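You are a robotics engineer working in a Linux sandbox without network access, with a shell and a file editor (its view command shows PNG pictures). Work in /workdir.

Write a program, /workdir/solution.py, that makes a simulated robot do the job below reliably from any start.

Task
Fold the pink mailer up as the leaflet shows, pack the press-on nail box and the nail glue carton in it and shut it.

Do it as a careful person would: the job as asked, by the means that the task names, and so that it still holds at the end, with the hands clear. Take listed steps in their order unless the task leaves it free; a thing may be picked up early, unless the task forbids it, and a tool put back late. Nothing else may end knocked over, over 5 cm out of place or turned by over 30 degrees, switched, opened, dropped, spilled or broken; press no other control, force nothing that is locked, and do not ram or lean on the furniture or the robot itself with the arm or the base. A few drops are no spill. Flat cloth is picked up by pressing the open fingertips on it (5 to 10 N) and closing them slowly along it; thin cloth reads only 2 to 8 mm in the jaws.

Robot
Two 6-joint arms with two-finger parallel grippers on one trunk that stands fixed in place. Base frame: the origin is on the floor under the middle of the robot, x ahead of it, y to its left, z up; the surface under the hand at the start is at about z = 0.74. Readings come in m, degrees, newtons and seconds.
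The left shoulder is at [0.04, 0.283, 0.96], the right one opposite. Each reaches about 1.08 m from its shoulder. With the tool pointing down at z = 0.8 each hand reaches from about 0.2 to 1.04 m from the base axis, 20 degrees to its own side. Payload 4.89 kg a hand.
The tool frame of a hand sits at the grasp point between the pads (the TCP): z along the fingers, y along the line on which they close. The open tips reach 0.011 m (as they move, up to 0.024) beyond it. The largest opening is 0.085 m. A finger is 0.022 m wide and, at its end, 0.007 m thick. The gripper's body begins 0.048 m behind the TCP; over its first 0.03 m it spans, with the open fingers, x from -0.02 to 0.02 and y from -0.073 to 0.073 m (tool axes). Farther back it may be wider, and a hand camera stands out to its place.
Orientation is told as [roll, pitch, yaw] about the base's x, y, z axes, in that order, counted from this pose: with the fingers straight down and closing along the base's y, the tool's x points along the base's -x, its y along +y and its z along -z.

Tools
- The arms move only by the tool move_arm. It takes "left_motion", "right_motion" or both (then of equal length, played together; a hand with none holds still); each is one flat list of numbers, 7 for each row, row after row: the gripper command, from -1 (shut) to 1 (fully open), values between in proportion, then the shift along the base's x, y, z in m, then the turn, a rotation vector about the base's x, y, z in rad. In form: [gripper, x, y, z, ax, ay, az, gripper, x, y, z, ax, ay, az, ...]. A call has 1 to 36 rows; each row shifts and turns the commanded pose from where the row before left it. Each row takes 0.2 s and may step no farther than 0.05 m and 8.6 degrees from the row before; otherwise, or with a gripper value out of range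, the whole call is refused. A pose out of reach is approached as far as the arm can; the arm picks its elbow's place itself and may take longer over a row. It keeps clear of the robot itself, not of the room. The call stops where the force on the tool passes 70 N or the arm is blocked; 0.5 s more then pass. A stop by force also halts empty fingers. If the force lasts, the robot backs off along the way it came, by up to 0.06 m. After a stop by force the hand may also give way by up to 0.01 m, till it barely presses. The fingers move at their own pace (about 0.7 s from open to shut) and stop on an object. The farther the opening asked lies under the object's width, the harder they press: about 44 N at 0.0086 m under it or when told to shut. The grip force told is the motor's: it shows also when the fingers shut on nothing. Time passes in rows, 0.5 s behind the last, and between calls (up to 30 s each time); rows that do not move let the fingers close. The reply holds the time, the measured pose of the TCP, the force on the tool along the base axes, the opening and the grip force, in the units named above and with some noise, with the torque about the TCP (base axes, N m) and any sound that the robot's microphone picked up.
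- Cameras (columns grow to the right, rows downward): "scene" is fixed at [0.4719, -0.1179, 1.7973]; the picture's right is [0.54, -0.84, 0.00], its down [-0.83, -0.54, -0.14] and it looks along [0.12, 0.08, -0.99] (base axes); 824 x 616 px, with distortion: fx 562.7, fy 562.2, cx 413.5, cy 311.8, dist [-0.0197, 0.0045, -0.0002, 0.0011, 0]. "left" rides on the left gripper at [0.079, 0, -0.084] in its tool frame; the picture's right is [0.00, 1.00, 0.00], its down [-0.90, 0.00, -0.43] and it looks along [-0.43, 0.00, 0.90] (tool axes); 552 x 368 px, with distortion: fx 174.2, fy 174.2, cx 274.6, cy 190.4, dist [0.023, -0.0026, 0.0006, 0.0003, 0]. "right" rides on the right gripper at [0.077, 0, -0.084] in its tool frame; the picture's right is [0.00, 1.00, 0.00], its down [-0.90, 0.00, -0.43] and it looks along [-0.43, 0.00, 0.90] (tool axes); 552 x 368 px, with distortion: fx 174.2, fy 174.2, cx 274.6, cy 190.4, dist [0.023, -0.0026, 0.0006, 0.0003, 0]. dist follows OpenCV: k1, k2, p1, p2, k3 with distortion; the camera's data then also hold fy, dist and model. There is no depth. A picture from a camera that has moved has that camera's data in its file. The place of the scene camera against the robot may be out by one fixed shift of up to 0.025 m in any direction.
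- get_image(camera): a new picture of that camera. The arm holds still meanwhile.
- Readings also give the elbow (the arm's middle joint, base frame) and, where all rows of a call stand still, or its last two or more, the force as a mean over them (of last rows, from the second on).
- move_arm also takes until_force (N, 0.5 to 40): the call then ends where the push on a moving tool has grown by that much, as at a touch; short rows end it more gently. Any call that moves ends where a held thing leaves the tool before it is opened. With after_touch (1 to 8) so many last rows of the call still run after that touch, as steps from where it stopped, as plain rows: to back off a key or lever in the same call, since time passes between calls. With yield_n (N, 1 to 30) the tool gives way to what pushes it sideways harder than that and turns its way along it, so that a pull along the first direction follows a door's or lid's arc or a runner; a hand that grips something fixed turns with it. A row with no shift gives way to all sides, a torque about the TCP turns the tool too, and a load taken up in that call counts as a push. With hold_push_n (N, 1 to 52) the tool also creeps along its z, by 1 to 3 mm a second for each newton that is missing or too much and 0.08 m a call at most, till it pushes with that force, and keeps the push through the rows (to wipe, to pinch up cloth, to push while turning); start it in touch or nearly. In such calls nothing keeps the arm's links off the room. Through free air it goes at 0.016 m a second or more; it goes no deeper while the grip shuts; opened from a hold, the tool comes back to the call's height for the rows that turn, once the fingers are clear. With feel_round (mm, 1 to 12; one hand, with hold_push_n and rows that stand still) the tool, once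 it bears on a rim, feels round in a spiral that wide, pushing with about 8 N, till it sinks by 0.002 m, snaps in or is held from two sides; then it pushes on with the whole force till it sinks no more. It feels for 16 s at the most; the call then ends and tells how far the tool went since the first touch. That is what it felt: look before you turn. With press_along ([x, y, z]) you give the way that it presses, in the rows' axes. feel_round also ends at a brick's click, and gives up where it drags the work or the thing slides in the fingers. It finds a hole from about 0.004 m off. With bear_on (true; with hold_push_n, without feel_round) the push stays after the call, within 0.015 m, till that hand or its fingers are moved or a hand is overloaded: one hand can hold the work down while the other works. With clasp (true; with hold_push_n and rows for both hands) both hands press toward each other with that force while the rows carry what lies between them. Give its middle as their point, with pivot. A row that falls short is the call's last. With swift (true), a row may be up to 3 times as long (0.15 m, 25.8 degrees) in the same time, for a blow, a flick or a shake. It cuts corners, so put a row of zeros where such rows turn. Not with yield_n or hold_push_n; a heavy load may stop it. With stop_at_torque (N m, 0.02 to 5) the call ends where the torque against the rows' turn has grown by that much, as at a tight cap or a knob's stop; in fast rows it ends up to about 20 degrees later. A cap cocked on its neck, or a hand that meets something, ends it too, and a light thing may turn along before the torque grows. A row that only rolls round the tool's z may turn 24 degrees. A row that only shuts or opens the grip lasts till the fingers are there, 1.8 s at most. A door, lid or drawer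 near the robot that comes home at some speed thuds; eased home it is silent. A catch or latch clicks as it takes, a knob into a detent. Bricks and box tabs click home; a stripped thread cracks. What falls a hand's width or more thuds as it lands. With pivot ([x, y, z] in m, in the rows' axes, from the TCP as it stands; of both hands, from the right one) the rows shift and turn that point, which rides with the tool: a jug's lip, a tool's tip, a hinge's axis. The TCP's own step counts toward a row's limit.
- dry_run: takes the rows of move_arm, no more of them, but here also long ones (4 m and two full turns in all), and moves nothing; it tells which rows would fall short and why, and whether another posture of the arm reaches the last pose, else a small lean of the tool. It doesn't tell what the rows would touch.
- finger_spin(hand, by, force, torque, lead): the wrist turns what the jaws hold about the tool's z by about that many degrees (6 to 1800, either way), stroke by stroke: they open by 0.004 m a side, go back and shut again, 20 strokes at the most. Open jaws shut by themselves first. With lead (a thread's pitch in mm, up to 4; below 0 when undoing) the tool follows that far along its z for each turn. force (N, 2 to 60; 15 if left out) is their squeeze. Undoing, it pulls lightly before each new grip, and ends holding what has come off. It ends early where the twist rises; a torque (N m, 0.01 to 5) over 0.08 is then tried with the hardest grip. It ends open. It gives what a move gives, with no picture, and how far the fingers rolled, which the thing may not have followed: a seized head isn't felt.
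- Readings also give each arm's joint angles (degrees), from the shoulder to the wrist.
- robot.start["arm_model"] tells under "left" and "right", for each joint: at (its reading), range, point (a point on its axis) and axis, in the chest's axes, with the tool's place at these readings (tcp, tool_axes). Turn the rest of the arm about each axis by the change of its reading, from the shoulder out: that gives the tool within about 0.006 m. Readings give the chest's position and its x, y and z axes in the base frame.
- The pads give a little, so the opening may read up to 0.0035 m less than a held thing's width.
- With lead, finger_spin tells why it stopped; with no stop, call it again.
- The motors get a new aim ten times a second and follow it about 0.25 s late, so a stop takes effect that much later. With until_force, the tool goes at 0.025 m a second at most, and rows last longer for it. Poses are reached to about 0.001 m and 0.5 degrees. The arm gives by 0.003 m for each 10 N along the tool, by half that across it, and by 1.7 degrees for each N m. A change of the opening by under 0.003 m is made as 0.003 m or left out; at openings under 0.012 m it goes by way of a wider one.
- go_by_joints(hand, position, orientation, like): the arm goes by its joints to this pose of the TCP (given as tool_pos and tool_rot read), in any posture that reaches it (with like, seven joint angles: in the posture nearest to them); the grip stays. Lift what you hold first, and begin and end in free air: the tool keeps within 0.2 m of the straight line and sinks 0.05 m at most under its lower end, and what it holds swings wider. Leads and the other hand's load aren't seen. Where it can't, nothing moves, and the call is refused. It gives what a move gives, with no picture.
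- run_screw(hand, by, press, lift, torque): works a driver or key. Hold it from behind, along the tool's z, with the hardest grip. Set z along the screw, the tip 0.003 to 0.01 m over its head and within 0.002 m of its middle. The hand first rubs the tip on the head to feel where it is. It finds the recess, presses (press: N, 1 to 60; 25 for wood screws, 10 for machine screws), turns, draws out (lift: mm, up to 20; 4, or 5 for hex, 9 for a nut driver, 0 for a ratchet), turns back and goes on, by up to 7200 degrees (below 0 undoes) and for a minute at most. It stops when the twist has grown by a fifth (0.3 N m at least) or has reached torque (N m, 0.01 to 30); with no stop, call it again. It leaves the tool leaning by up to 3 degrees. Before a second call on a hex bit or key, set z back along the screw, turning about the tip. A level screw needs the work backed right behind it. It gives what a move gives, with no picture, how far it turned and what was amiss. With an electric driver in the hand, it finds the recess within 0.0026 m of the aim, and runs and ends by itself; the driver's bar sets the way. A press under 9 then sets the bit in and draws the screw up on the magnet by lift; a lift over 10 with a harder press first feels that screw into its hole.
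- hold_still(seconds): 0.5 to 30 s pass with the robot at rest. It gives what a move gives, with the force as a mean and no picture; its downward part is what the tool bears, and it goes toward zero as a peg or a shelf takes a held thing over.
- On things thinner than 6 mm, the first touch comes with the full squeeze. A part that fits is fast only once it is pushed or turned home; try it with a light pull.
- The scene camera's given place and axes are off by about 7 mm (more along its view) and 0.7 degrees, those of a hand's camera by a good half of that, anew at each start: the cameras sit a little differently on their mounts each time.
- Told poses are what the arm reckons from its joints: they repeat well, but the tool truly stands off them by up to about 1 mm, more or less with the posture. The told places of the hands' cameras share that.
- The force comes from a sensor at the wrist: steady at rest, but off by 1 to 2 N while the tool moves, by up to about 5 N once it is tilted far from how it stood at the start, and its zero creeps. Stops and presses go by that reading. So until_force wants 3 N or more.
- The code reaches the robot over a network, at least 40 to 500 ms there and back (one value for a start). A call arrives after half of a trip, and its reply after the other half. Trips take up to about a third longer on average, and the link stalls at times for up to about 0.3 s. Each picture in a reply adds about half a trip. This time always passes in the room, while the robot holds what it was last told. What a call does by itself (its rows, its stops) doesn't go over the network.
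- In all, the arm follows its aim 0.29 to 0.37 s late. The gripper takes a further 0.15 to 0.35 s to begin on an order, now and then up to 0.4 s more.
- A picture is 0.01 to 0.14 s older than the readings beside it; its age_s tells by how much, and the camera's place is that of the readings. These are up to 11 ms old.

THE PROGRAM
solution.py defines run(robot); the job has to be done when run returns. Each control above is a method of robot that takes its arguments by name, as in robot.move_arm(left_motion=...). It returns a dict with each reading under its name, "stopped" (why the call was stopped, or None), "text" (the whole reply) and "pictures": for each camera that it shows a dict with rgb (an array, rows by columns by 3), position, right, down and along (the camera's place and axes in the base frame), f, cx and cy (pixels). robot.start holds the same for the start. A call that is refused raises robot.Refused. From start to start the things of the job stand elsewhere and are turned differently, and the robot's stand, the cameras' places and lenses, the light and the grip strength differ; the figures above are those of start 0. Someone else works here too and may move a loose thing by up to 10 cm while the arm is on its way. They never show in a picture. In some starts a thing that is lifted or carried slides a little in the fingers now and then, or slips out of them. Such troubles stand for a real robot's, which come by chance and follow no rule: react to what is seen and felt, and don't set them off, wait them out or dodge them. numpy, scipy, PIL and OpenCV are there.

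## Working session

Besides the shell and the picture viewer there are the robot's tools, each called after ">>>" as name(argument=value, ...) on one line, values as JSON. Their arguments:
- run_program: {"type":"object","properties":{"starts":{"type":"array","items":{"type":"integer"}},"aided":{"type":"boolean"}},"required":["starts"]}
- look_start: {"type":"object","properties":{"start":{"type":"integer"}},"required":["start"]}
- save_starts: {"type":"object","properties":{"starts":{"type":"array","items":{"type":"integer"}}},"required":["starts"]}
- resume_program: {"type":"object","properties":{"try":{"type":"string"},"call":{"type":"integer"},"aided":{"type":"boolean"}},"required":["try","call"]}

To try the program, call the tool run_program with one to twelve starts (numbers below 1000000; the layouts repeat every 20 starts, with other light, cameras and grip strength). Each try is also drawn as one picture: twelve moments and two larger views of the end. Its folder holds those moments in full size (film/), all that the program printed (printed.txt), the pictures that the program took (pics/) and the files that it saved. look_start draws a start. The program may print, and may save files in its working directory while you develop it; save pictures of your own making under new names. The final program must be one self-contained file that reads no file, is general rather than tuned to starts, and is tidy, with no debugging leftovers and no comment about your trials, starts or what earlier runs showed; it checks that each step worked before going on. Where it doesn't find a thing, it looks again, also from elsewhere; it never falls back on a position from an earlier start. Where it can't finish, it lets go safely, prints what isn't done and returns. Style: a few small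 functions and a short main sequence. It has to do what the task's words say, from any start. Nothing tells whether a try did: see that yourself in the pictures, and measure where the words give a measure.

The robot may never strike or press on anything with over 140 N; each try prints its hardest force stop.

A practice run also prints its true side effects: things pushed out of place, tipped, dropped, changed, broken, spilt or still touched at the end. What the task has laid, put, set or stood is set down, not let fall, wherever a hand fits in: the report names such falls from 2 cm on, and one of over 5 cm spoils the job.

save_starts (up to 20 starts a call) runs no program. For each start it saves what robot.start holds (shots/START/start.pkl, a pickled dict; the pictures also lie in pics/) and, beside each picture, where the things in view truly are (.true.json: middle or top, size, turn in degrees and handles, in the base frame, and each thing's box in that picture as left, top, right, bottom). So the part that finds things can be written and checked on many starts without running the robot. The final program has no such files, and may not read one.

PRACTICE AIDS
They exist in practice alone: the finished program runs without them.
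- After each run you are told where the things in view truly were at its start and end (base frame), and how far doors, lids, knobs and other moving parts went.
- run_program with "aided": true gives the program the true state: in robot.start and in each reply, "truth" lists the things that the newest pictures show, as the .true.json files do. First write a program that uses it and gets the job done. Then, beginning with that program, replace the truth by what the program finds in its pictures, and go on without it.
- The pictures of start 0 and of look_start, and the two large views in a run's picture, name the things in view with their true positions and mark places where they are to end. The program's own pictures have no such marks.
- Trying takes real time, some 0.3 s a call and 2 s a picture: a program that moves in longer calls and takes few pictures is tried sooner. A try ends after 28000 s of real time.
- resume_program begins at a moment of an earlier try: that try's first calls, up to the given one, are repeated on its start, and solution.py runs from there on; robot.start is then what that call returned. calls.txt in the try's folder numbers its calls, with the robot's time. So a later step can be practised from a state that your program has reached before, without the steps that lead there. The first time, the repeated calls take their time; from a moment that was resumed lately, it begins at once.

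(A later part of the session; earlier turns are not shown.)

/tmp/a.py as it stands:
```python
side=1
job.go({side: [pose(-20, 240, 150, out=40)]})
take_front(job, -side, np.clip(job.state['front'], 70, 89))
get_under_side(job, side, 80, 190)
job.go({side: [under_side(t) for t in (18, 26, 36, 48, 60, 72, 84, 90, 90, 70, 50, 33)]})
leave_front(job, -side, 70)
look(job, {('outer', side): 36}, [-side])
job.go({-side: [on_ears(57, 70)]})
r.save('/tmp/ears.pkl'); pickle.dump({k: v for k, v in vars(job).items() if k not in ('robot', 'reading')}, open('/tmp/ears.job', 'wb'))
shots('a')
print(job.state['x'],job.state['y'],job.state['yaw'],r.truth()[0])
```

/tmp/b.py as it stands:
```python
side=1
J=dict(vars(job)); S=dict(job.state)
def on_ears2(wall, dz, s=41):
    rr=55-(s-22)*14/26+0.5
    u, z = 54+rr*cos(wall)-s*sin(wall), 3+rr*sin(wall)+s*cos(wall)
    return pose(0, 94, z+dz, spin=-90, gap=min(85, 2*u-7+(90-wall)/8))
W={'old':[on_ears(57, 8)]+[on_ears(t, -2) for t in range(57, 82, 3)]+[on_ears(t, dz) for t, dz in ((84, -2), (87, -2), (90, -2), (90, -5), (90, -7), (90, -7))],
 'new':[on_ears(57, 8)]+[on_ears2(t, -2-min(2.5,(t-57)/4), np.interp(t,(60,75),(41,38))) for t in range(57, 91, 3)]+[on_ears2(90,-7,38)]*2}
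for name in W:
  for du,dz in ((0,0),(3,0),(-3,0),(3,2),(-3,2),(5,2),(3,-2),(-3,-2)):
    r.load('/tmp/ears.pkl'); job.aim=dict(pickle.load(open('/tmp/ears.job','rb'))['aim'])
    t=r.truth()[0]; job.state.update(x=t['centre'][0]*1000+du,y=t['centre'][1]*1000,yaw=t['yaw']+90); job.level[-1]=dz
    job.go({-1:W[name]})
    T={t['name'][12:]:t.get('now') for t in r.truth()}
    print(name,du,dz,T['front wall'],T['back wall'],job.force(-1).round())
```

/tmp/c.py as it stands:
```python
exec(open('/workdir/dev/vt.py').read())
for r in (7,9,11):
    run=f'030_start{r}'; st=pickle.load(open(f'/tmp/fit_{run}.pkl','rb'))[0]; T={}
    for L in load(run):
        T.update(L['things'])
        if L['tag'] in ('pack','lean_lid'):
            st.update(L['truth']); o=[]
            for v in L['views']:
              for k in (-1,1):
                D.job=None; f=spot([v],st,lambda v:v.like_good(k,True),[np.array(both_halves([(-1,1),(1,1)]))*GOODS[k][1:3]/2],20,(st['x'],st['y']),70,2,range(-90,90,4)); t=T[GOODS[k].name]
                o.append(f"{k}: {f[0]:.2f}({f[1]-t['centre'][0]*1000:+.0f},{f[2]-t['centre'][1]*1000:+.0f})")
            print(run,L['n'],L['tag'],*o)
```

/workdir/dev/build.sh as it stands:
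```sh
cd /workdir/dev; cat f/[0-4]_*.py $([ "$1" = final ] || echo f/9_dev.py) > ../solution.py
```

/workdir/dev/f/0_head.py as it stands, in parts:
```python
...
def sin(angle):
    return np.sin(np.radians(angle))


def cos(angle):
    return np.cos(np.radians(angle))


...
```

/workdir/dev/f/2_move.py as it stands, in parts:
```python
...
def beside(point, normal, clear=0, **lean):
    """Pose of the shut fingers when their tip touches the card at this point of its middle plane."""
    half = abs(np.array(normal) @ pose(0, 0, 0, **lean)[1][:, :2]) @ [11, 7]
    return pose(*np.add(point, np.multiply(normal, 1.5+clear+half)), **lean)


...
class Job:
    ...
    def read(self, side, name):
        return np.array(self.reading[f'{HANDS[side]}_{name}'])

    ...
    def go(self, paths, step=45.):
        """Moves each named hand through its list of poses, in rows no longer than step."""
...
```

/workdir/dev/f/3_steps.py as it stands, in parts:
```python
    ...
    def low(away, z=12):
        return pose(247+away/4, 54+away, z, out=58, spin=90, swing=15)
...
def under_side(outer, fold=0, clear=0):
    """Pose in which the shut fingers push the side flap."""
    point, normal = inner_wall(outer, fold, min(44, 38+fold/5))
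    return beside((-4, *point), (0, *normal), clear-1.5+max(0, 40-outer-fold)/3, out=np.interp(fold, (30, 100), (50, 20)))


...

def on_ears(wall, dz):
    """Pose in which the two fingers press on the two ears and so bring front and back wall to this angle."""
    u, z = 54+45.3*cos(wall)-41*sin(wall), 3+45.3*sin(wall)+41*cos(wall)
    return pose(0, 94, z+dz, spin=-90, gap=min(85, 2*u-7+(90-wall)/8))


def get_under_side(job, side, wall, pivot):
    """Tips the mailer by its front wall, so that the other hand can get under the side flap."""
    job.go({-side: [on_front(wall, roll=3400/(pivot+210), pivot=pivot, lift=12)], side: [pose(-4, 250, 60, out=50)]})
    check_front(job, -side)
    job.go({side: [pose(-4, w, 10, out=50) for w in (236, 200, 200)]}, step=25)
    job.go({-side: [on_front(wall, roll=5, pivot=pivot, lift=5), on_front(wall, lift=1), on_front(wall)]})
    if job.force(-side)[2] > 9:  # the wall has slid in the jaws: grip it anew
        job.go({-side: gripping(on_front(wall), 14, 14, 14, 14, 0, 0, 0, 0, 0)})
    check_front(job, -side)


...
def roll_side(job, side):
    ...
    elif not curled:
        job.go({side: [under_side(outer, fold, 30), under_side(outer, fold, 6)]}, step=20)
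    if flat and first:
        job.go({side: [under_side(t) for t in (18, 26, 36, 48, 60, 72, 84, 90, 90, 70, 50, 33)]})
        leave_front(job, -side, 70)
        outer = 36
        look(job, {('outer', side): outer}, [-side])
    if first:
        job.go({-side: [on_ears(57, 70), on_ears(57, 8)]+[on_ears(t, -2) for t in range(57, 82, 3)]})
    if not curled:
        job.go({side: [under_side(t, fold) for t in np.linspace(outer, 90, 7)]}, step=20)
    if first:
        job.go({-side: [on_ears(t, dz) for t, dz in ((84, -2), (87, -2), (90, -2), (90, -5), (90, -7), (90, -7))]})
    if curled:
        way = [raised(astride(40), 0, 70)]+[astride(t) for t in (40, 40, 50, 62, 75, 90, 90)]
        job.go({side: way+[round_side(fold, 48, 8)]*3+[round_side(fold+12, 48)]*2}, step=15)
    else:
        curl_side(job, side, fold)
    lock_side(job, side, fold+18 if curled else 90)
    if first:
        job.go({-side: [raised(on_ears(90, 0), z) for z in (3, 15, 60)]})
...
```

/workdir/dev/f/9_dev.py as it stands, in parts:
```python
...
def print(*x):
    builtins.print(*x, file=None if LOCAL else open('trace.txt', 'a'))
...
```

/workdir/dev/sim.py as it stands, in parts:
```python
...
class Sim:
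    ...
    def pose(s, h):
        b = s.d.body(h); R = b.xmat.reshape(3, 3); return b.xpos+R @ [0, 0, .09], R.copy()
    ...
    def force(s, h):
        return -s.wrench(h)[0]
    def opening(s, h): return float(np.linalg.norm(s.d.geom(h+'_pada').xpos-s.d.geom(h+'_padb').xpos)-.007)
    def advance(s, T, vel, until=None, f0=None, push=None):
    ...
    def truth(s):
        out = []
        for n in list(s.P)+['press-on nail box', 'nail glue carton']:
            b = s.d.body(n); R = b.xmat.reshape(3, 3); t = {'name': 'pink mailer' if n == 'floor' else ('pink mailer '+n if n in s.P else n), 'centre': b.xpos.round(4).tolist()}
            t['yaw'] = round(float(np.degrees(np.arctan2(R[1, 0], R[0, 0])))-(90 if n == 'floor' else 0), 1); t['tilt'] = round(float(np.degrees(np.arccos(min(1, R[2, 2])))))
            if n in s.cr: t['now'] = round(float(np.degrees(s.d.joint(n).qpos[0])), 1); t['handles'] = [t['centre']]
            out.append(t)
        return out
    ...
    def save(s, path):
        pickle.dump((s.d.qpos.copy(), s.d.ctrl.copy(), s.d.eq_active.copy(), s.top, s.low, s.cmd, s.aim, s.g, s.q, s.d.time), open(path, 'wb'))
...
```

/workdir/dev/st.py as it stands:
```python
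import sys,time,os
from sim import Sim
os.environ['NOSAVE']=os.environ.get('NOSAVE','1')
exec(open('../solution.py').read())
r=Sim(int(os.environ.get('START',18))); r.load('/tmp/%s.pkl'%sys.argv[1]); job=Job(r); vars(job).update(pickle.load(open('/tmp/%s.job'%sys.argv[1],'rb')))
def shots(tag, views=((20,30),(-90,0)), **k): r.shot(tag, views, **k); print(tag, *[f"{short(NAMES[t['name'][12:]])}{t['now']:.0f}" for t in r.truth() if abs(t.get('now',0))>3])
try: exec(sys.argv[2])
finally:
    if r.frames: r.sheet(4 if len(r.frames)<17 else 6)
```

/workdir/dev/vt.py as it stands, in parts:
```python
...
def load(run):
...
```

```bash
cd /workdir/dev; sed -i 's/^side=1/side=-1/' /tmp/a.py /tmp/b.py; sed -i 's/job.level\[-1\]/job.level[1]/; s/job.go({-1:/job.go({1:/; s/job.force(-1)/job.force(1)/' /tmp/b.py; python3 st.py roll_side-1 "$(cat /tmp/a.py)"; time MU=0.65 python3 st.py ears "$(cat /tmp/b.py)"
```

```text
survey. c9 p1 t204 494,-66,-0 q0.97 [-0.1 -0.3 -0.1] F64 B61 lFE81/85 lBE79 rFE81/85 rBE78 rO41
a F67 B63 lFE85 lBE82 rFE85 rBE82 rO41
493.7743699993915 -66.20180828079044 -0.26339202617281815 {'name': 'pink mailer', 'centre': [0.4939, -0.0659, 0.7415], 'yaw': -90.2, 'tilt': 0}
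   [sim 209.5] contact left_cpla / lid 0.3 N
old 0 0 88.9 86.0 [1. 0. 6.]
   [sim 209.3] contact left lid wing / left_cpla 0.4 N
old 3 0 67.3 82.7 [-1.  0.  2.]
old -3 0 91.9 61.4 [0. 0. 4.]
old 3 2 67.3 84.5 [-0. -0.  3.]
old -3 2 89.8 63.2 [1. 0. 3.]
old 5 2 67.3 83.1 [-1.  0.  3.]
old 3 -2 67.3 79.4 [-1.  0.  3.]
old -3 -2 85.7 59.7 [1. 0. 3.]
new 0 0 91.9 85.6 [-0. -0.  7.]
new 3 0 89.0 84.1 [1. 0. 6.]
new -3 0 91.9 87.6 [-1.  0.  8.]
new 3 2 82.9 84.3 [1. 0. 6.]
new -3 2 91.9 83.3 [-1.  0.  7.]
new 5 2 67.3 83.1 [-0. -0.  3.]
new 3 -2 91.9 84.0 [-0. -0.  6.]
new -3 -2 91.9 86.9 [-0. -0.  7.]
real	0m10.802s
user	0m10.960s
sys	0m0.036s
```

```bash
cd /workdir/dev; cat > /tmp/b.py <<'E'
side=-1
i=r.cr.index('back wall'); r.low[i]=np.radians(53); r.d.qpos[r.qa[i]]=np.radians(52); r.advance(1,{}); r.save('/tmp/ears2.pkl')
r.warn=lambda *a:None; r.contacts=lambda:None; r.arms=lambda:None
def on_ears2(wall, dz, s=41, extra=0):
    rr=55-(s-22)*14/26+0.5
    u, z = 54+rr*cos(wall)-s*sin(wall), 3+rr*sin(wall)+s*cos(wall)
    return pose(0, 94, z+dz, spin=-90, gap=min(85, 2*u-7+(90-wall)/8+extra))
def way(s1,dz1,dzend):
    return [on_ears(57, 8)]+[on_ears2(t, np.interp(t,(57,69),(-2,dz1)), np.interp(t,(60,72),(41,s1))) for t in range(57, 91, 3)]+[on_ears2(90,dzend,s1)]*2
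import sys
for P in eval(os.environ['PS']):
  out=[]
  for du,dz in ((0,0),(-5,0),(-3,2),(3,2),(5,0),(5,2),(-5,2),(4,-2),(-4,-2)):
    r.load('/tmp/ears2.pkl'); job.aim=dict(pickle.load(open('/tmp/ears.job','rb'))['aim'])
    t=r.truth()[0]; job.state.update(x=t['centre'][0]*1000+du,y=t['centre'][1]*1000,yaw=t['yaw']+90); job.level[1]=dz
    job.go({1:way(*P)})
    T={t['name'][12:]:t.get('now') for t in r.truth()}
    out.append(f"{T['front wall']:.0f}/{T['back wall']:.0f}({job.force(1)[2]:.0f})")
  print(P,*out)
E
(PS='[(41,-2,-7),(41,-5,-8),(38,-4.5,-8),(38,-6,-9),(36,-4.5,-8)]' MU=0.65 python3 st.py ears "$(cat /tmp/b.py | sed s/ears2.pkl/ears3.pkl/g)" &
PS='[(36,-6,-9),(34,-4.5,-8),(34,-6,-9),(34,-7,-10),(32,-6,-10)]' MU=0.65 python3 st.py ears "$(cat /tmp/b.py)"; wait)
```

```text
(36, -6, -9) 92/79(5) 89/49(3) 92/49(4) 90/78(6) 92/78(6) 87/77(6) 90/49(4) 92/76(5) 83/73(6)
(34, -4.5, -8) 92/77(6) 88/49(3) 91/49(3) 84/75(6) 88/76(5) 83/75(5) 89/49(3) 92/77(5) 83/71(5)
(34, -6, -9) 92/77(5) 88/49(3) 91/49(3) 89/76(6) 92/76(6) 87/75(6) 90/49(4) 92/77(5) 83/71(5)
(34, -7, -10) 92/77(6) 88/49(3) 90/70(6) 92/76(6) 92/76(6) 90/76(6) 89/49(3) 92/77(6) 82/71(5)
(32, -6, -10) 91/75(5) 82/49(2) 89/68(6) 90/74(5) 92/74(5) 87/73(5) 88/49(3) 92/75(5) 83/69(5)
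(41, -2, -7) 88/85(6) 87/49(4) 90/49(3) 67/83(3) 67/77(2) 67/81(2) 91/49(3) 90/79(5) 88/49(3)
(41, -5, -8) 92/84(6) 92/49(3) 92/49(3) 87/83(6) 90/82(6) 67/81(2) 90/49(4) 92/79(6) 89/49(3)
(38, -4.5, -8) 92/81(6) 91/49(3) 91/49(3) 85/80(6) 89/79(5) 67/80(2) 92/49(4) 92/78(5) 87/49(3)
(38, -6, -9) 92/76(6) 89/49(3) 92/49(4) 89/80(6) 92/79(7) 87/79(5) 91/49(4) 92/74(5) 87/76(6)
(36, -4.5, -8) 92/79(6) 90/49(3) 92/49(3) 85/78(6) 89/78(5) 83/77(5) 91/49(4) 92/77(5) 89/49(3)
```

```bash
cd /workdir/dev; python3 - <<'E'
s=open('/tmp/b.py').read()
s=s.replace("def on_ears2(wall, dz, s=41, extra=0):","def on_ears2(wall, dz, s=41, u0=0, extra=0):").replace("return pose(0, 94,","return pose(u0, 94,")
a=s.index('def way'); b=s.index('import sys')
s=s[:a]+'''def way(s0,s1,s2,dz0,dz1,dzend,u0):
    U=lambda t:np.interp(t,(57,72),(u0,0))
    return [on_ears2(57, 8,s0,u0)]+[on_ears2(t, np.interp(t,(57,69),(dz0,dz1)), np.interp(t,(57,72,80,90),(s0,s1,s1,s2)),U(t)) for t in range(57, 91, 3)]+[on_ears2(90,dzend,s2)]*2
'''+s[b:]
open('/tmp/b.py','w').write(s)
E
(PS='[(41,38,41,-2,-5,-8,3),(41,38,41,-4,-5,-8,3),(41,38,41,-4,-5,-8,0),(41,37,41,-4,-6,-8,4),(41,36,41,-3,-5,-8,4)]' MU=0.65 python3 st.py ears "$(cat /tmp/b.py | sed s/ears2.pkl/ears3.pkl/g)" &
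PS='[(41,38,41,-3,-5,-8,6),(41,39,42,-3,-5,-8,4),(41,38,43,-3,-6,-8,4),(41,36,42,-3,-6,-8,6),(41,41,41,-3,-6,-8,4)]' MU=0.65 python3 st.py ears "$(cat /tmp/b.py)"; wait)
```

```text
(41, 38, 41, -2, -5, -8, 3) 92/85(6) 92/49(3) 92/31(3) 87/83(6) 90/82(6) 67/79(2) 92/49(4) 92/79(6) 91/84(8)
(41, 38, 41, -4, -5, -8, 3) 92/85(6) 92/49(3) 92/30(3) 87/83(6) 90/82(6) 67/79(2) 92/49(4) 92/80(6) 91/84(8)
(41, 38, 41, -4, -5, -8, 0) 92/84(6) 92/49(3) 92/49(3) 87/84(6) 90/82(6) 67/81(2) 92/49(4) 92/79(6) 92/79(7)
(41, 37, 41, -4, -6, -8, 4) 92/87(18) 92/88(9) 91/28(3) 88/83(6) 91/82(6) 67/80(2) 92/32(4) 92/79(6) 91/84(8)
(41, 36, 41, -3, -5, -8, 4) 92/85(6) 92/29(3) 92/31(3) 67/77(3) 67/79(3) 67/75(3) 92/34(4) 92/80(6) 91/84(8)
(41, 38, 41, -3, -5, -8, 6) 92/84(6) 92/28(3) 92/30(3) 67/76(3) 89/81(6) 67/78(2) 92/34(4) 92/80(6) 90/84(8)
(41, 39, 42, -3, -5, -8, 4) 92/82(8) 92/30(3) 92/30(3) 67/77(3) 67/80(3) 67/75(3) 92/36(5) 92/80(6) 91/84(8)
(41, 38, 43, -3, -6, -8, 4) 92/83(8) 92/27(3) 92/29(17) 67/78(3) 67/82(3) 67/80(2) 92/32(4) 92/80(6) 91/85(9)
(41, 36, 42, -3, -6, -8, 6) 92/85(6) 92/24(3) 92/28(3) 67/78(3) 91/83(6) 67/80(2) 92/30(4) 92/80(6) 91/85(9)
(41, 41, 41, -3, -6, -8, 4) 92/86(19) 92/88(9) 90/28(3) 88/84(6) 91/82(6) 67/81(2) 92/49(4) 92/79(6) 91/84(8)
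```

```bash
cd /workdir/dev; python3 - <<'E'
s=open('/tmp/b.py').read()
a=s.index('import sys')
open('/tmp/c.py','w').write(s[:a]+'''
for du,dz,P in ((-3,2,(41,38,41,-4,-5,-8,3)),(0,0,(41,38,41,-4,-5,-8,0))):
    r.load('/tmp/ears2.pkl'); job.aim=dict(pickle.load(open('/tmp/ears.job','rb'))['aim'])
    t=r.truth()[0]; job.state.update(x=t['centre'][0]*1000+du,y=t['centre'][1]*1000,yaw=t['yaw']+90); job.level[1]=dz
    W=way(*P)
    for a,b in ((0,1),(1,2),(2,4),(4,6),(6,8),(8,10),(10,13),(13,15)):
        job.go({1:W[a:b]}); shots(f'{b}',((-90,0),),span=.2,at=(0,90,60)); print(job.force(1).round(),round(job.opening(1)))
''')
E
MU=0.65 python3 st.py ears "$(cat /tmp/c.py)" | paste - - | cut -c1-100
```

```text
1 F67 B49 lFE85 lBE82 rFE85 rBE82 rO41	[ 0.  0. -0.] 84
2 F67 B49 lFE85 lBE82 rFE85 rBE82 rO41	[-1.  0.  6.] 84
4 F67 B56 lFE85 lBE82 rFE85 rBE82 rO41	[-0.  0.  2.] 74
6 F71 B62 lFE85 lBE82 rFE85 rBE82 rO41	[-0.  0.  5.] 64
8 F76 B68 lFE85 lBE82 rFE85 rBE82 rO41	[-0.  0.  7.] 53
10 F83 B74 lFE85 lBE82 rFE85 rBE82 rO41	[0. 0. 8.] 40
13 F92 B30 lFE84 lBE82 rFE88 rBE82 rO41	[0. 0. 8.] 17
15 F92 B30 lFE84 lBE82 rFE88 rBE82 rO41	[-0. -0.  3.] 19
1 F67 B49 lFE85 lBE82 rFE85 rBE82 rO41	[ 0.  0. -0.] 84
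2 F67 B49 lFE85 lBE81 rFE85 rBE82 rO41	[-1.  1. 10.] 85
4 F71 B55 lFE85 lBE82 rFE85 rBE82 rO41	[0. 0. 6.] 75
6 F77 B60 lFE85 lBE82 rFE85 rBE82 rO41	[0. 0. 6.] 65
8 F83 B66 lFE85 lBE82 rFE85 rBE82 rO41	[0. 0. 6.] 54
10 F90 B73 lFE85 lBE82 rFE87 rBE82 rO41	[0. 0. 7.] 41
13 F92 B85 lFE85 lBE82 rFE88 rBE82 rO41	[-0.  0. 10.] 17
15 F92 B85 lFE85 lBE82 rFE89 rBE82 rO41	[0. 0. 6.] 21
```

View /workdir/view/s.png

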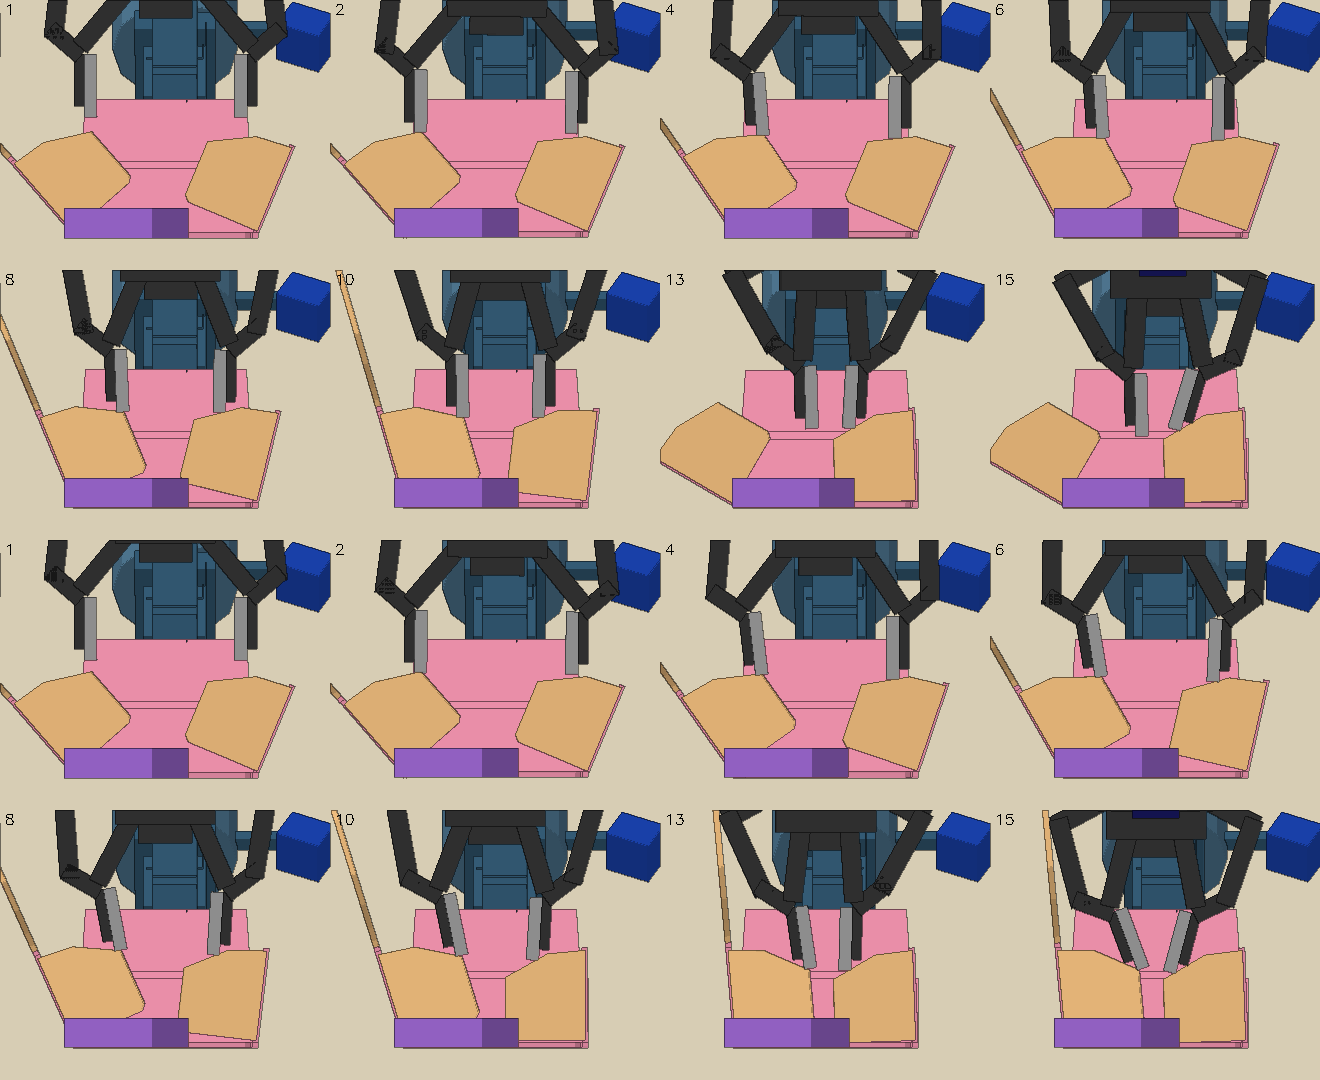

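```bash
cd /workdir/dev; python3 - <<'E'
s=open('/tmp/b.py').read()
a=s.index('def on_ears2'); b=s.index('import sys')
s=s[:a]+'''def on_ears2(wall, dz, sb, sf):
    def at(s):
        rr=55-(s-22)*14/26
        return 54+rr*cos(wall)-s*sin(wall), 1.5+rr*sin(wall)+s*cos(wall)
    (ub,z),(uf,_)=at(sb),at(sf)
    gap=min(85,ub+uf-7)
    return pose(ub-3.5-gap/2, 94, z+dz, spin=-90, gap=gap)
def way(w0,sb,sf,dz0,dz1,dzend):
    return [on_ears2(w0, 10,sb,sf)]+[on_ears2(w0, dz0,sb,sf)]+[on_ears2(t, np.interp(t,(w0,69),(dz0,dz1)), sb,sf) for t in np.linspace(w0, 90, 13)]+[on_ears2(90,dzend,sb,sf)]*2
'''+s[b:]
s=s.replace("((0,0),(-5,0),(-3,2),(3,2),(5,0),(5,2),(-5,2),(4,-2),(-4,-2))","((0,0),(-5,0),(-3,2),(3,2),(5,0),(5,2),(-5,2),(4,-2),(-4,-2))")
open('/tmp/b.py','w').write(s)
E
(PS='[(52,42,36,-1,-1,-4),(52,42,36,-1,-3,-5),(52,40,36,-1,-2,-5),(52,40,38,-1,-2,-5),(52,38,36,-1,-2,-5)]' MU=0.65 python3 st.py ears "$(cat /tmp/b.py | sed s/ears2.pkl/ears3.pkl/g)" &
PS='[(52,40,34,-2,-3,-5),(52,38,38,-2,-3,-6),(52,36,36,-2,-3,-6),(55,38,36,-2,-2,-5),(50,40,36,-2,-2,-5)]' MU=0.65 python3 st.py ears "$(cat /tmp/b.py)"; wait)
```

```text
(52, 40, 34, -2, -3, -5) 92/86(7) 86/88(7) 90/85(7) 92/85(7) 92/81(6) 89/84(6) 86/34(3) 92/81(6) 88/88(6)
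(52, 38, 38, -2, -3, -6) 92/83(6) 92/88(8) 92/84(7) 84/81(6) 89/80(5) 67/79(2) 91/35(4) 92/77(5) 87/86(6)
(52, 36, 36, -2, -3, -6) 92/84(6) 90/87(8) 92/83(7) 84/82(6) 89/80(6) 83/82(6) 91/83(6) 92/76(5) 84/86(5)
(55, 38, 36, -2, -2, -5) 92/84(6) 90/86(7) 92/82(7) 85/84(6) 89/82(6) 83/83(6) 91/39(4) 92/78(5) 84/87(6)
(50, 40, 36, -2, -2, -5) 91/78(7) 82/30(3) 92/37(4) 87/84(6) 90/82(6) 84/80(6) 89/41(3) 92/74(6) 85/87(6)
(52, 42, 36, -1, -1, -4) 89/79(9) 88/39(3) 92/44(4) 87/86(7) 90/80(6) 85/84(6) 91/47(3) 92/77(6) 89/89(8)
(52, 42, 36, -1, -3, -5) 92/86(7) 88/28(3) 91/33(3) 92/85(8) 92/83(6) 90/84(6) 89/39(3) 92/81(6) 84/84(10)
(52, 40, 36, -1, -2, -5) 92/82(6) 89/30(3) 92/36(4) 87/84(6) 91/82(6) 85/82(6) 90/41(3) 92/74(6) 90/88(6)
(52, 40, 38, -1, -2, -5) 92/86(6) 84/30(3) 92/35(3) 85/84(6) 88/82(5) 67/78(2) 92/42(4) 92/79(6) 92/87(6)
(52, 38, 36, -1, -2, -5) 92/85(6) 90/86(7) 87/33(3) 85/84(6) 88/82(6) 67/78(2) 90/40(4) 92/78(5) 84/87(6)
```

```bash
cd /workdir/dev; python3 - <<'E'
s=open('f/3_steps.py').read()
a=s.index('def on_ears'); b=s.index('def get_under_side')
s=s[:a]+'''def on_ears(wall, dz):
    """Pose in which the two fingers press on the two ears and so bring front and back wall to this angle."""
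    u, z = 54+47.5*cos(wall)-36*sin(wall), 1.5+47.5*sin(wall)+36*cos(wall)
    return pose(max(0, u-46), 94, z+dz, spin=-90, gap=min(85, 2*u-7))


'''+s[b:]
s=s.replace("[on_ears(57, 70), on_ears(57, 8)]+[on_ears(t, -2) for t in range(57, 82, 3)]","[on_ears(52, dz) for dz in (70, 10, -2)]+[on_ears(t, -3) for t in range(52, 80, 3)]")
s=s.replace("((84, -2), (87, -2), (90, -2), (90, -5), (90, -7), (90, -7))","((82, -3), (85, -3), (88, -4), (90, -5), (90, -7), (90, -7))")
open('f/3_steps.py','w').write(s)
E
sh build.sh; cat > /tmp/d.py <<'E'
side=-1
i=r.cr.index('back wall'); r.low[i]=np.radians(53); r.d.qpos[r.qa[i]]=np.radians(52); r.advance(1,{})
job.go({-side: [on_ears(52, dz) for dz in (70, 10, -2)]+[on_ears(t, -3) for t in range(52, 80, 3)]})
job.go({side: [under_side(t, 0) for t in np.linspace(36, 90, 7)]}, step=20)
job.go({-side: [on_ears(t, dz) for t, dz in ((82, -3), (85, -3), (88, -4), (90, -5), (90, -7), (90, -7))]})
r.save('/tmp/up.pkl'); pickle.dump({k: v for k, v in vars(job).items() if k not in ('robot', 'reading')}, open('/tmp/up.job', 'wb'))
shots('up')
E
MU=0.65 python3 st.py ears "$(cat /tmp/d.py)"
cat > /tmp/f.py <<'E'
side=-1
def on_top(fold, d, clear=0):
    normal=np.array([0,cos(fold),sin(fold)])
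    return beside(np.array([-4,93.2,60.7])+(6.7+d)*np.array([0,-sin(fold),cos(fold)]), normal, clear, out=min(50,90-fold))
def st(tag):
    shots(tag,((0,0),),span=.16,at=(0,-85,60)); t=r.truth()[0]; print('   ',job.force(side).round(),job.force(-side).round(),np.round((np.array(t['centre'][:2])*1000-[job.state['x'],job.state['y']]),1),t['tilt'])
for f,d,c in ((0,38,0),(15,26,0),(30,14,0),(40,8,0),(55,5,-1),(70,4,-2),(85,3,-4),(90,2,-8),(90,2,-11)):
    job.go({side:[on_top(f,d,c)]*2},step=6); st(f'{f}')
job.go({side:[on_top(90,2,0),on_top(70,10,5)]},step=6); st('rel')
E
HARD=1.5 MU=0.65 python3 st.py up "$(cat /tmp/f.py)"
```

```text
   [sim 213.7] contact left_cpla / lid 0.8 N
up F91 B79 lFE88 lBE83 rFE89 rBE88 rO83 rT5 rI4
0 F91 B79 lFE88 lBE83 rFE89 rBE88 rO84 rT3 rI4
    [-0.  1.  0.] [1. 0. 5.] [0.1 0.4] 2
15 F91 B79 lFE86 lBE82 rFE90 rBE90 rO90 rT6 rI7
    [0. 2. 2.] [1. 0. 5.] [0.1 0.4] 0
30 F91 B79 lFE86 lBE82 rFE90 rBE91 rO90 rT11 rI14
    [0. 5. 8.] [1. 0. 5.] [0.1 0.5] 0
40 F91 B79 lFE86 lBE82 rFE90 rBE91 rO90 rT12 rI21
    [ 0.  5. 12.] [1. 0. 5.] [0.1 0.5] 0
55 F91 B79 lFE86 lBE82 rFE90 rBE90 rO90 rT11 rI42
    [ 0.  2. 17.] [1. 0. 5.] [0.1 0.4] 0
70 F91 B79 lFE86 lBE82 rFE90 rBE90 rO90 rT10 rI60
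    [ 0.  0. 22.] [1. 0. 5.] [0.1 0.4] 0
85 F91 B79 lFE86 lBE82 rFE90 rBE89 rO89 rT9 rI79
    [ 0.  0. 28.] [1. 0. 5.] [0.1 0.4] 0
90 F90 B79 lFE86 lBE82 rFE89 rBE87 rO79 rT7 rI113
    [ 0. -1. 22.] [0. 0. 5.] [0.1 0.5] 0
90 F90 B79 lFE86 lBE82 rFE89 rBE87 rO80 rT7 rI114
    [ 1. -3. 29.] [-1.  0.  5.] [0.1 0.6] 0
rel F91 B78 lFE86 lBE82 rFE89 rBE88 rO83 rT3 rI82
    [1. 1. 3.] [1. 0. 5.] [0.1 0.6] 0
```

View /workdir/view/s.png

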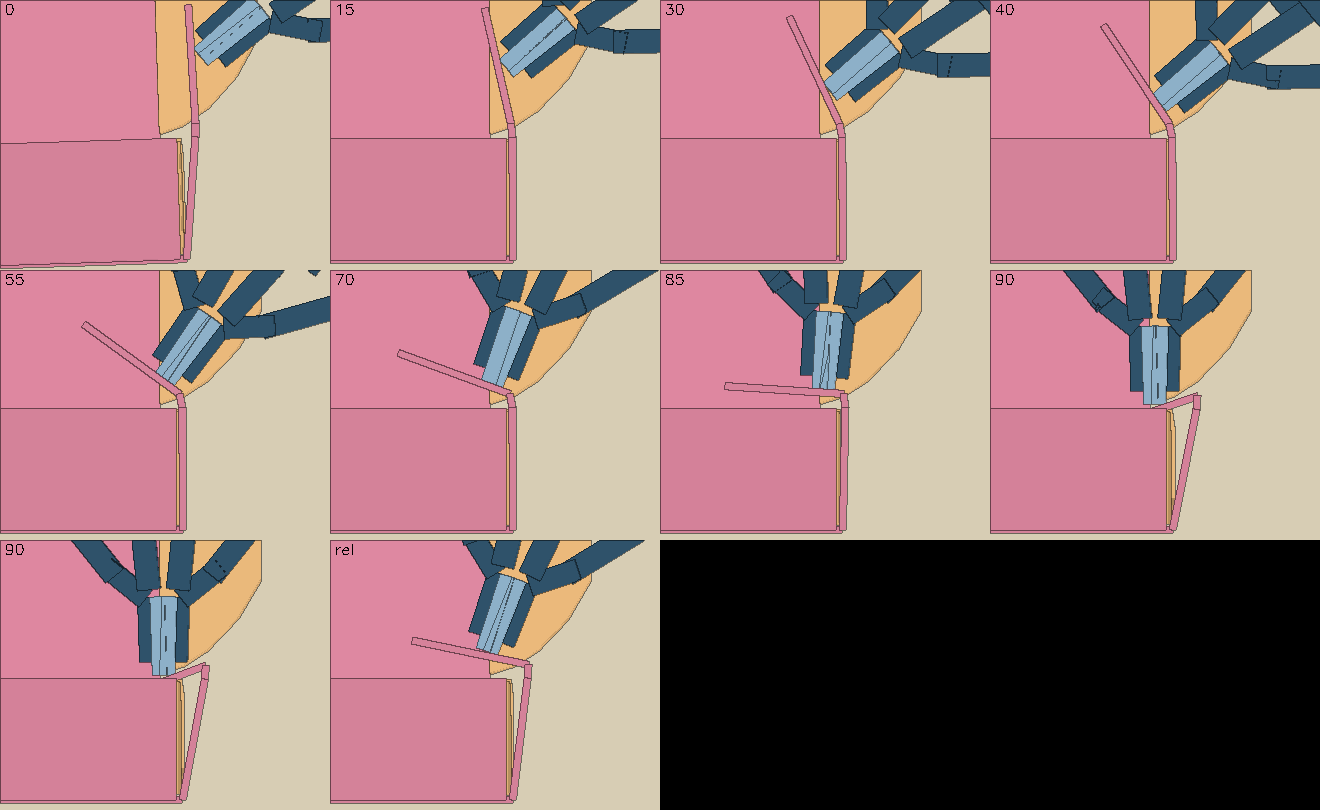

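```bash
cd /workdir; grep -nE 'roll_side|curl_side|lock_side|STOP|centre' runs/032_start11/trace.txt | grep -v 'lock_side:668' | cut -c1-170 | sed -n '8,50p'; grep -vE '^[0-9]+ ' runs/032_start8/trace.txt | cut -c1-200 | sed -n '8,22p'
```

```text
112:118 curl_side:653 t242.2 | F[0,0,4] o0.0 g20 | F[-3,-1,8] o19.2 g0
113:119 curl_side:654 t245.5 | F[0,-1,0] o74.8 g0 | F[-2,0,7] o19.2 g0
114:120 curl_side:655 t249.0 | F[0,0,1] o70.0 g1 | F[-2,-1,7] o19.2 g0
115:121 lock_side:663 t252.3 | F[-5,-6,19] o30.4 g22 | F[-2,-1,6] o18.8 g0
137:143 lock_side:681 t293.8 | F[0,-1,-1] o85.3 g0 | F[-2,1,4] o18.3 g0
138:144 roll_side:722 t295.1 | F[0,-1,-1] o85.3 g0 | F[0,0,0] o17.6 g0
140:roll_side1 c147 p22 t297 499,82,2 q0.84 [+2.0 -1.0 +0.3] F63 B57 lO51 lT34/29 lI76/67 rBE77
141:148 roll_side:693 t301.1 | F[0,-1,0] o0.0 g14 | F[0,0,-1] o85.3 g0
142:149 roll_side:710 t308.0 | F[0,-1,0] o0.0 g14 | F[-1,0,5] o34.9 g0
143:150 roll_side:714 t309.9 | F[0,-1,-1] o0.0 g14 | F[-2,0,13] o20.4 g0
144:151 roll_side:717 t317.1 | F[-2,1,8] o51.9 g3 | F[-1,0,0] o19.2 g0
145:152 lock_side:663 t321.9 | F[0,-1,1] o21.1 g0 | F[0,0,0] o19.6 g0
147:154 lock_side:681 t329.3 | F[0,-1,-1] o85.3 g0 | F[0,1,0] o19.6 g0
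148:155 roll_side:722 t330.6 | F[0,-1,-1] o85.3 g0 | F[-1,0,-1] o19.6 g0
151:roll_side1 c158 p24 t333 505,8,3 q0.89 [+1.8 +0.0 +0.1] F68 lO23 lT29 lI68 rBE79
157:centre c165 p26 t349 492,79,0 q0.87 [+1.9 -1.1 +0.2] F63
158:166 roll_side:693 t352.4 | F[0,-1,0] o0.0 g19 | F[0,0,0] o84.8 g0
163:171 roll_side:705 t365.1 | F[-1,-1,-1] o0.0 g19 | F[0,1,0] o2.8 g19
166:roll_side1. c174 p27 t370 494,78,0 q0.87 [+2.2 -1.4 +0.4] F69 lO15/23
167:175 roll_side:710 t380.0 | F[0,0,-1] o0.0 g20 | F[-1,1,5] o35.6 g0
168:176 roll_side:712 t382.1 | F[0,-1,-1] o0.0 g19 | F[0,0,5] o35.6 g0
169:177 roll_side:714 t384.0 | F[0,0,-1] o0.0 g20 | F[-2,0,9] o20.9 g0
170:178 curl_side:653 t386.7 | F[0,-1,0] o0.0 g19 | F[-2,0,9] o20.9 g0
171:179 curl_side:654 t390.0 | F[0,-1,0] o74.8 g0 | F[-2,0,10] o20.9 g1
172:180 curl_side:655 t393.5 | F[0,0,1] o70.0 g0 | F[-2,1,9] o20.9 g0
173:181 lock_side:663 t397.6 | F[0,-1,1] o21.1 g0 | F[-2,1,8] o20.9 g0
175:183 lock_side:681 t405.1 | F[0,-1,0] o85.3 g0 | F[0,0,-1] o18.8 g0
176:184 roll_side:722 t406.5 | F[0,-1,-1] o85.3 g0 | F[0,0,0] o18.8 g0
178:roll_side1 c187 p29 t409 498,123,1 q0.79 [+1.5 -0.9 +0.4] F66 lFE30/83 lO5/13 lT14/29 lI84/70 rFE81/72 rBE73/62 rT16 rI-11
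184:centre c194 p31 t422 492,79,0 q0.80 [+2.0 -0.7 +0.5] F61 lO15
199:centre c211 p35 t461 491,80,0 q0.83 [+2.3 -0.8 +0.0] F62 rT16/1
209:222 roll_side:693 t490.1 | F[0,-2,1] o0.0 g18 | F[-1,0,0] o85.3 g0
214:227 roll_side:705 t502.5 | F[0,0,0] o0.0 g19 | F[-1,1,1] o2.8 g19
217:roll_side1. c230 p38 t507 492,80,0 q0.85 [+1.2 -0.9 +0.1]
218:231 roll_side:710 t517.3 | F[0,0,-1] o0.0 g18 | F[-1,1,5] o35.6 g0
219:232 roll_side:712 t519.5 | F[-1,1,-1] o0.0 g18 | F[0,0,6] o35.1 g0
220:233 roll_side:714 t521.4 | F[-1,1,-1] o0.0 g18 | F[0,-1,13] o20.4 g0
221:234 curl_side:653 t524.1 | F[0,0,0] o0.0 g19 | F[0,0,12] o20.9 g0
222:235 curl_side:654 t527.4 | F[0,0,0] o74.1 g0 | F[-1,1,12] o20.9 g0
223:236 curl_side:655 t530.9 | F[1,1,0] o69.2 g0 | F[-1,0,12] o20.9 g0
224:237 lock_side:663 t535.1 | F[0,0,1] o21.1 g0 | F[-1,0,12] o20.9 g0
226:239 lock_side:681 t541.7 | F[0,0,-1] o85.3 g0 | F[-1,0,12] o20.9 g0
227:240 roll_side:722 t543.0 | F[-1,0,-1] o85.3 g0 | F[0,0,0] o18.3 g0
 lift 42 level 0.3
raise_front c75 p10 t120 520,83,-14 q0.96 [-0.7 -0.2 +0.4] F49
raise_back. c85 p11 t146 484,48,24 q0.94 [-0.5 -1.4 -0.0]
raise_back c95 p13 t169 486,46,22 q0.94 [-0.5 -0.8 +0.2] B59
centre c102 p15 t184 488,50,0 q0.96 [+0.2 -0.4 +0.1] B56
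bend_front c112 p17 t206 489,49,1 q0.93 [+0.1 -0.9 -0.4] F68
fold_ears-1 c122 p19 t235 487,49,0 q0.94 [+0.3 -0.9 +0.5] B50 rFE80 rBE78
fold_ears1 c132 p21 t263 486,50,1 q0.94 [-0.1 -0.1 +0.5] lFE83 lBE79
roll_side1. c141 p22 t284 484,50,1 q0.93 [-0.0 -1.1 -0.1] lO37
 STOP 148 lock_side:663 stopped in row 10 (left hand): the held thing left the tool; the commanded pose is now the
roll_side1 c173 p24 t369 484,49,2 q0.78 [-0.0 -0.6 -0.3] F89/83 B82 lFE84/89 lBE80/90 lO90 lT36/78 lI72/101
 STOP 185 lock_side:663 stopped in row 13 (right hand): the held thing left the tool; the commanded pose is now th
roll_side-1 c199 p26 t437 CLICK 484,50,2 q0.93 [-0.3 -0.8 -0.2] B86 rFE90 rBE90 rO90 rT83 rI98
lean_lid c205 p28 t454 483,50,2 q0.95 [+0.3 -0.9 -0.2] L-8
  good-1 span520 z17 s1.29 [41.0, 361.0, 11.0] err -1 +0 +1 z16 tilt0
```

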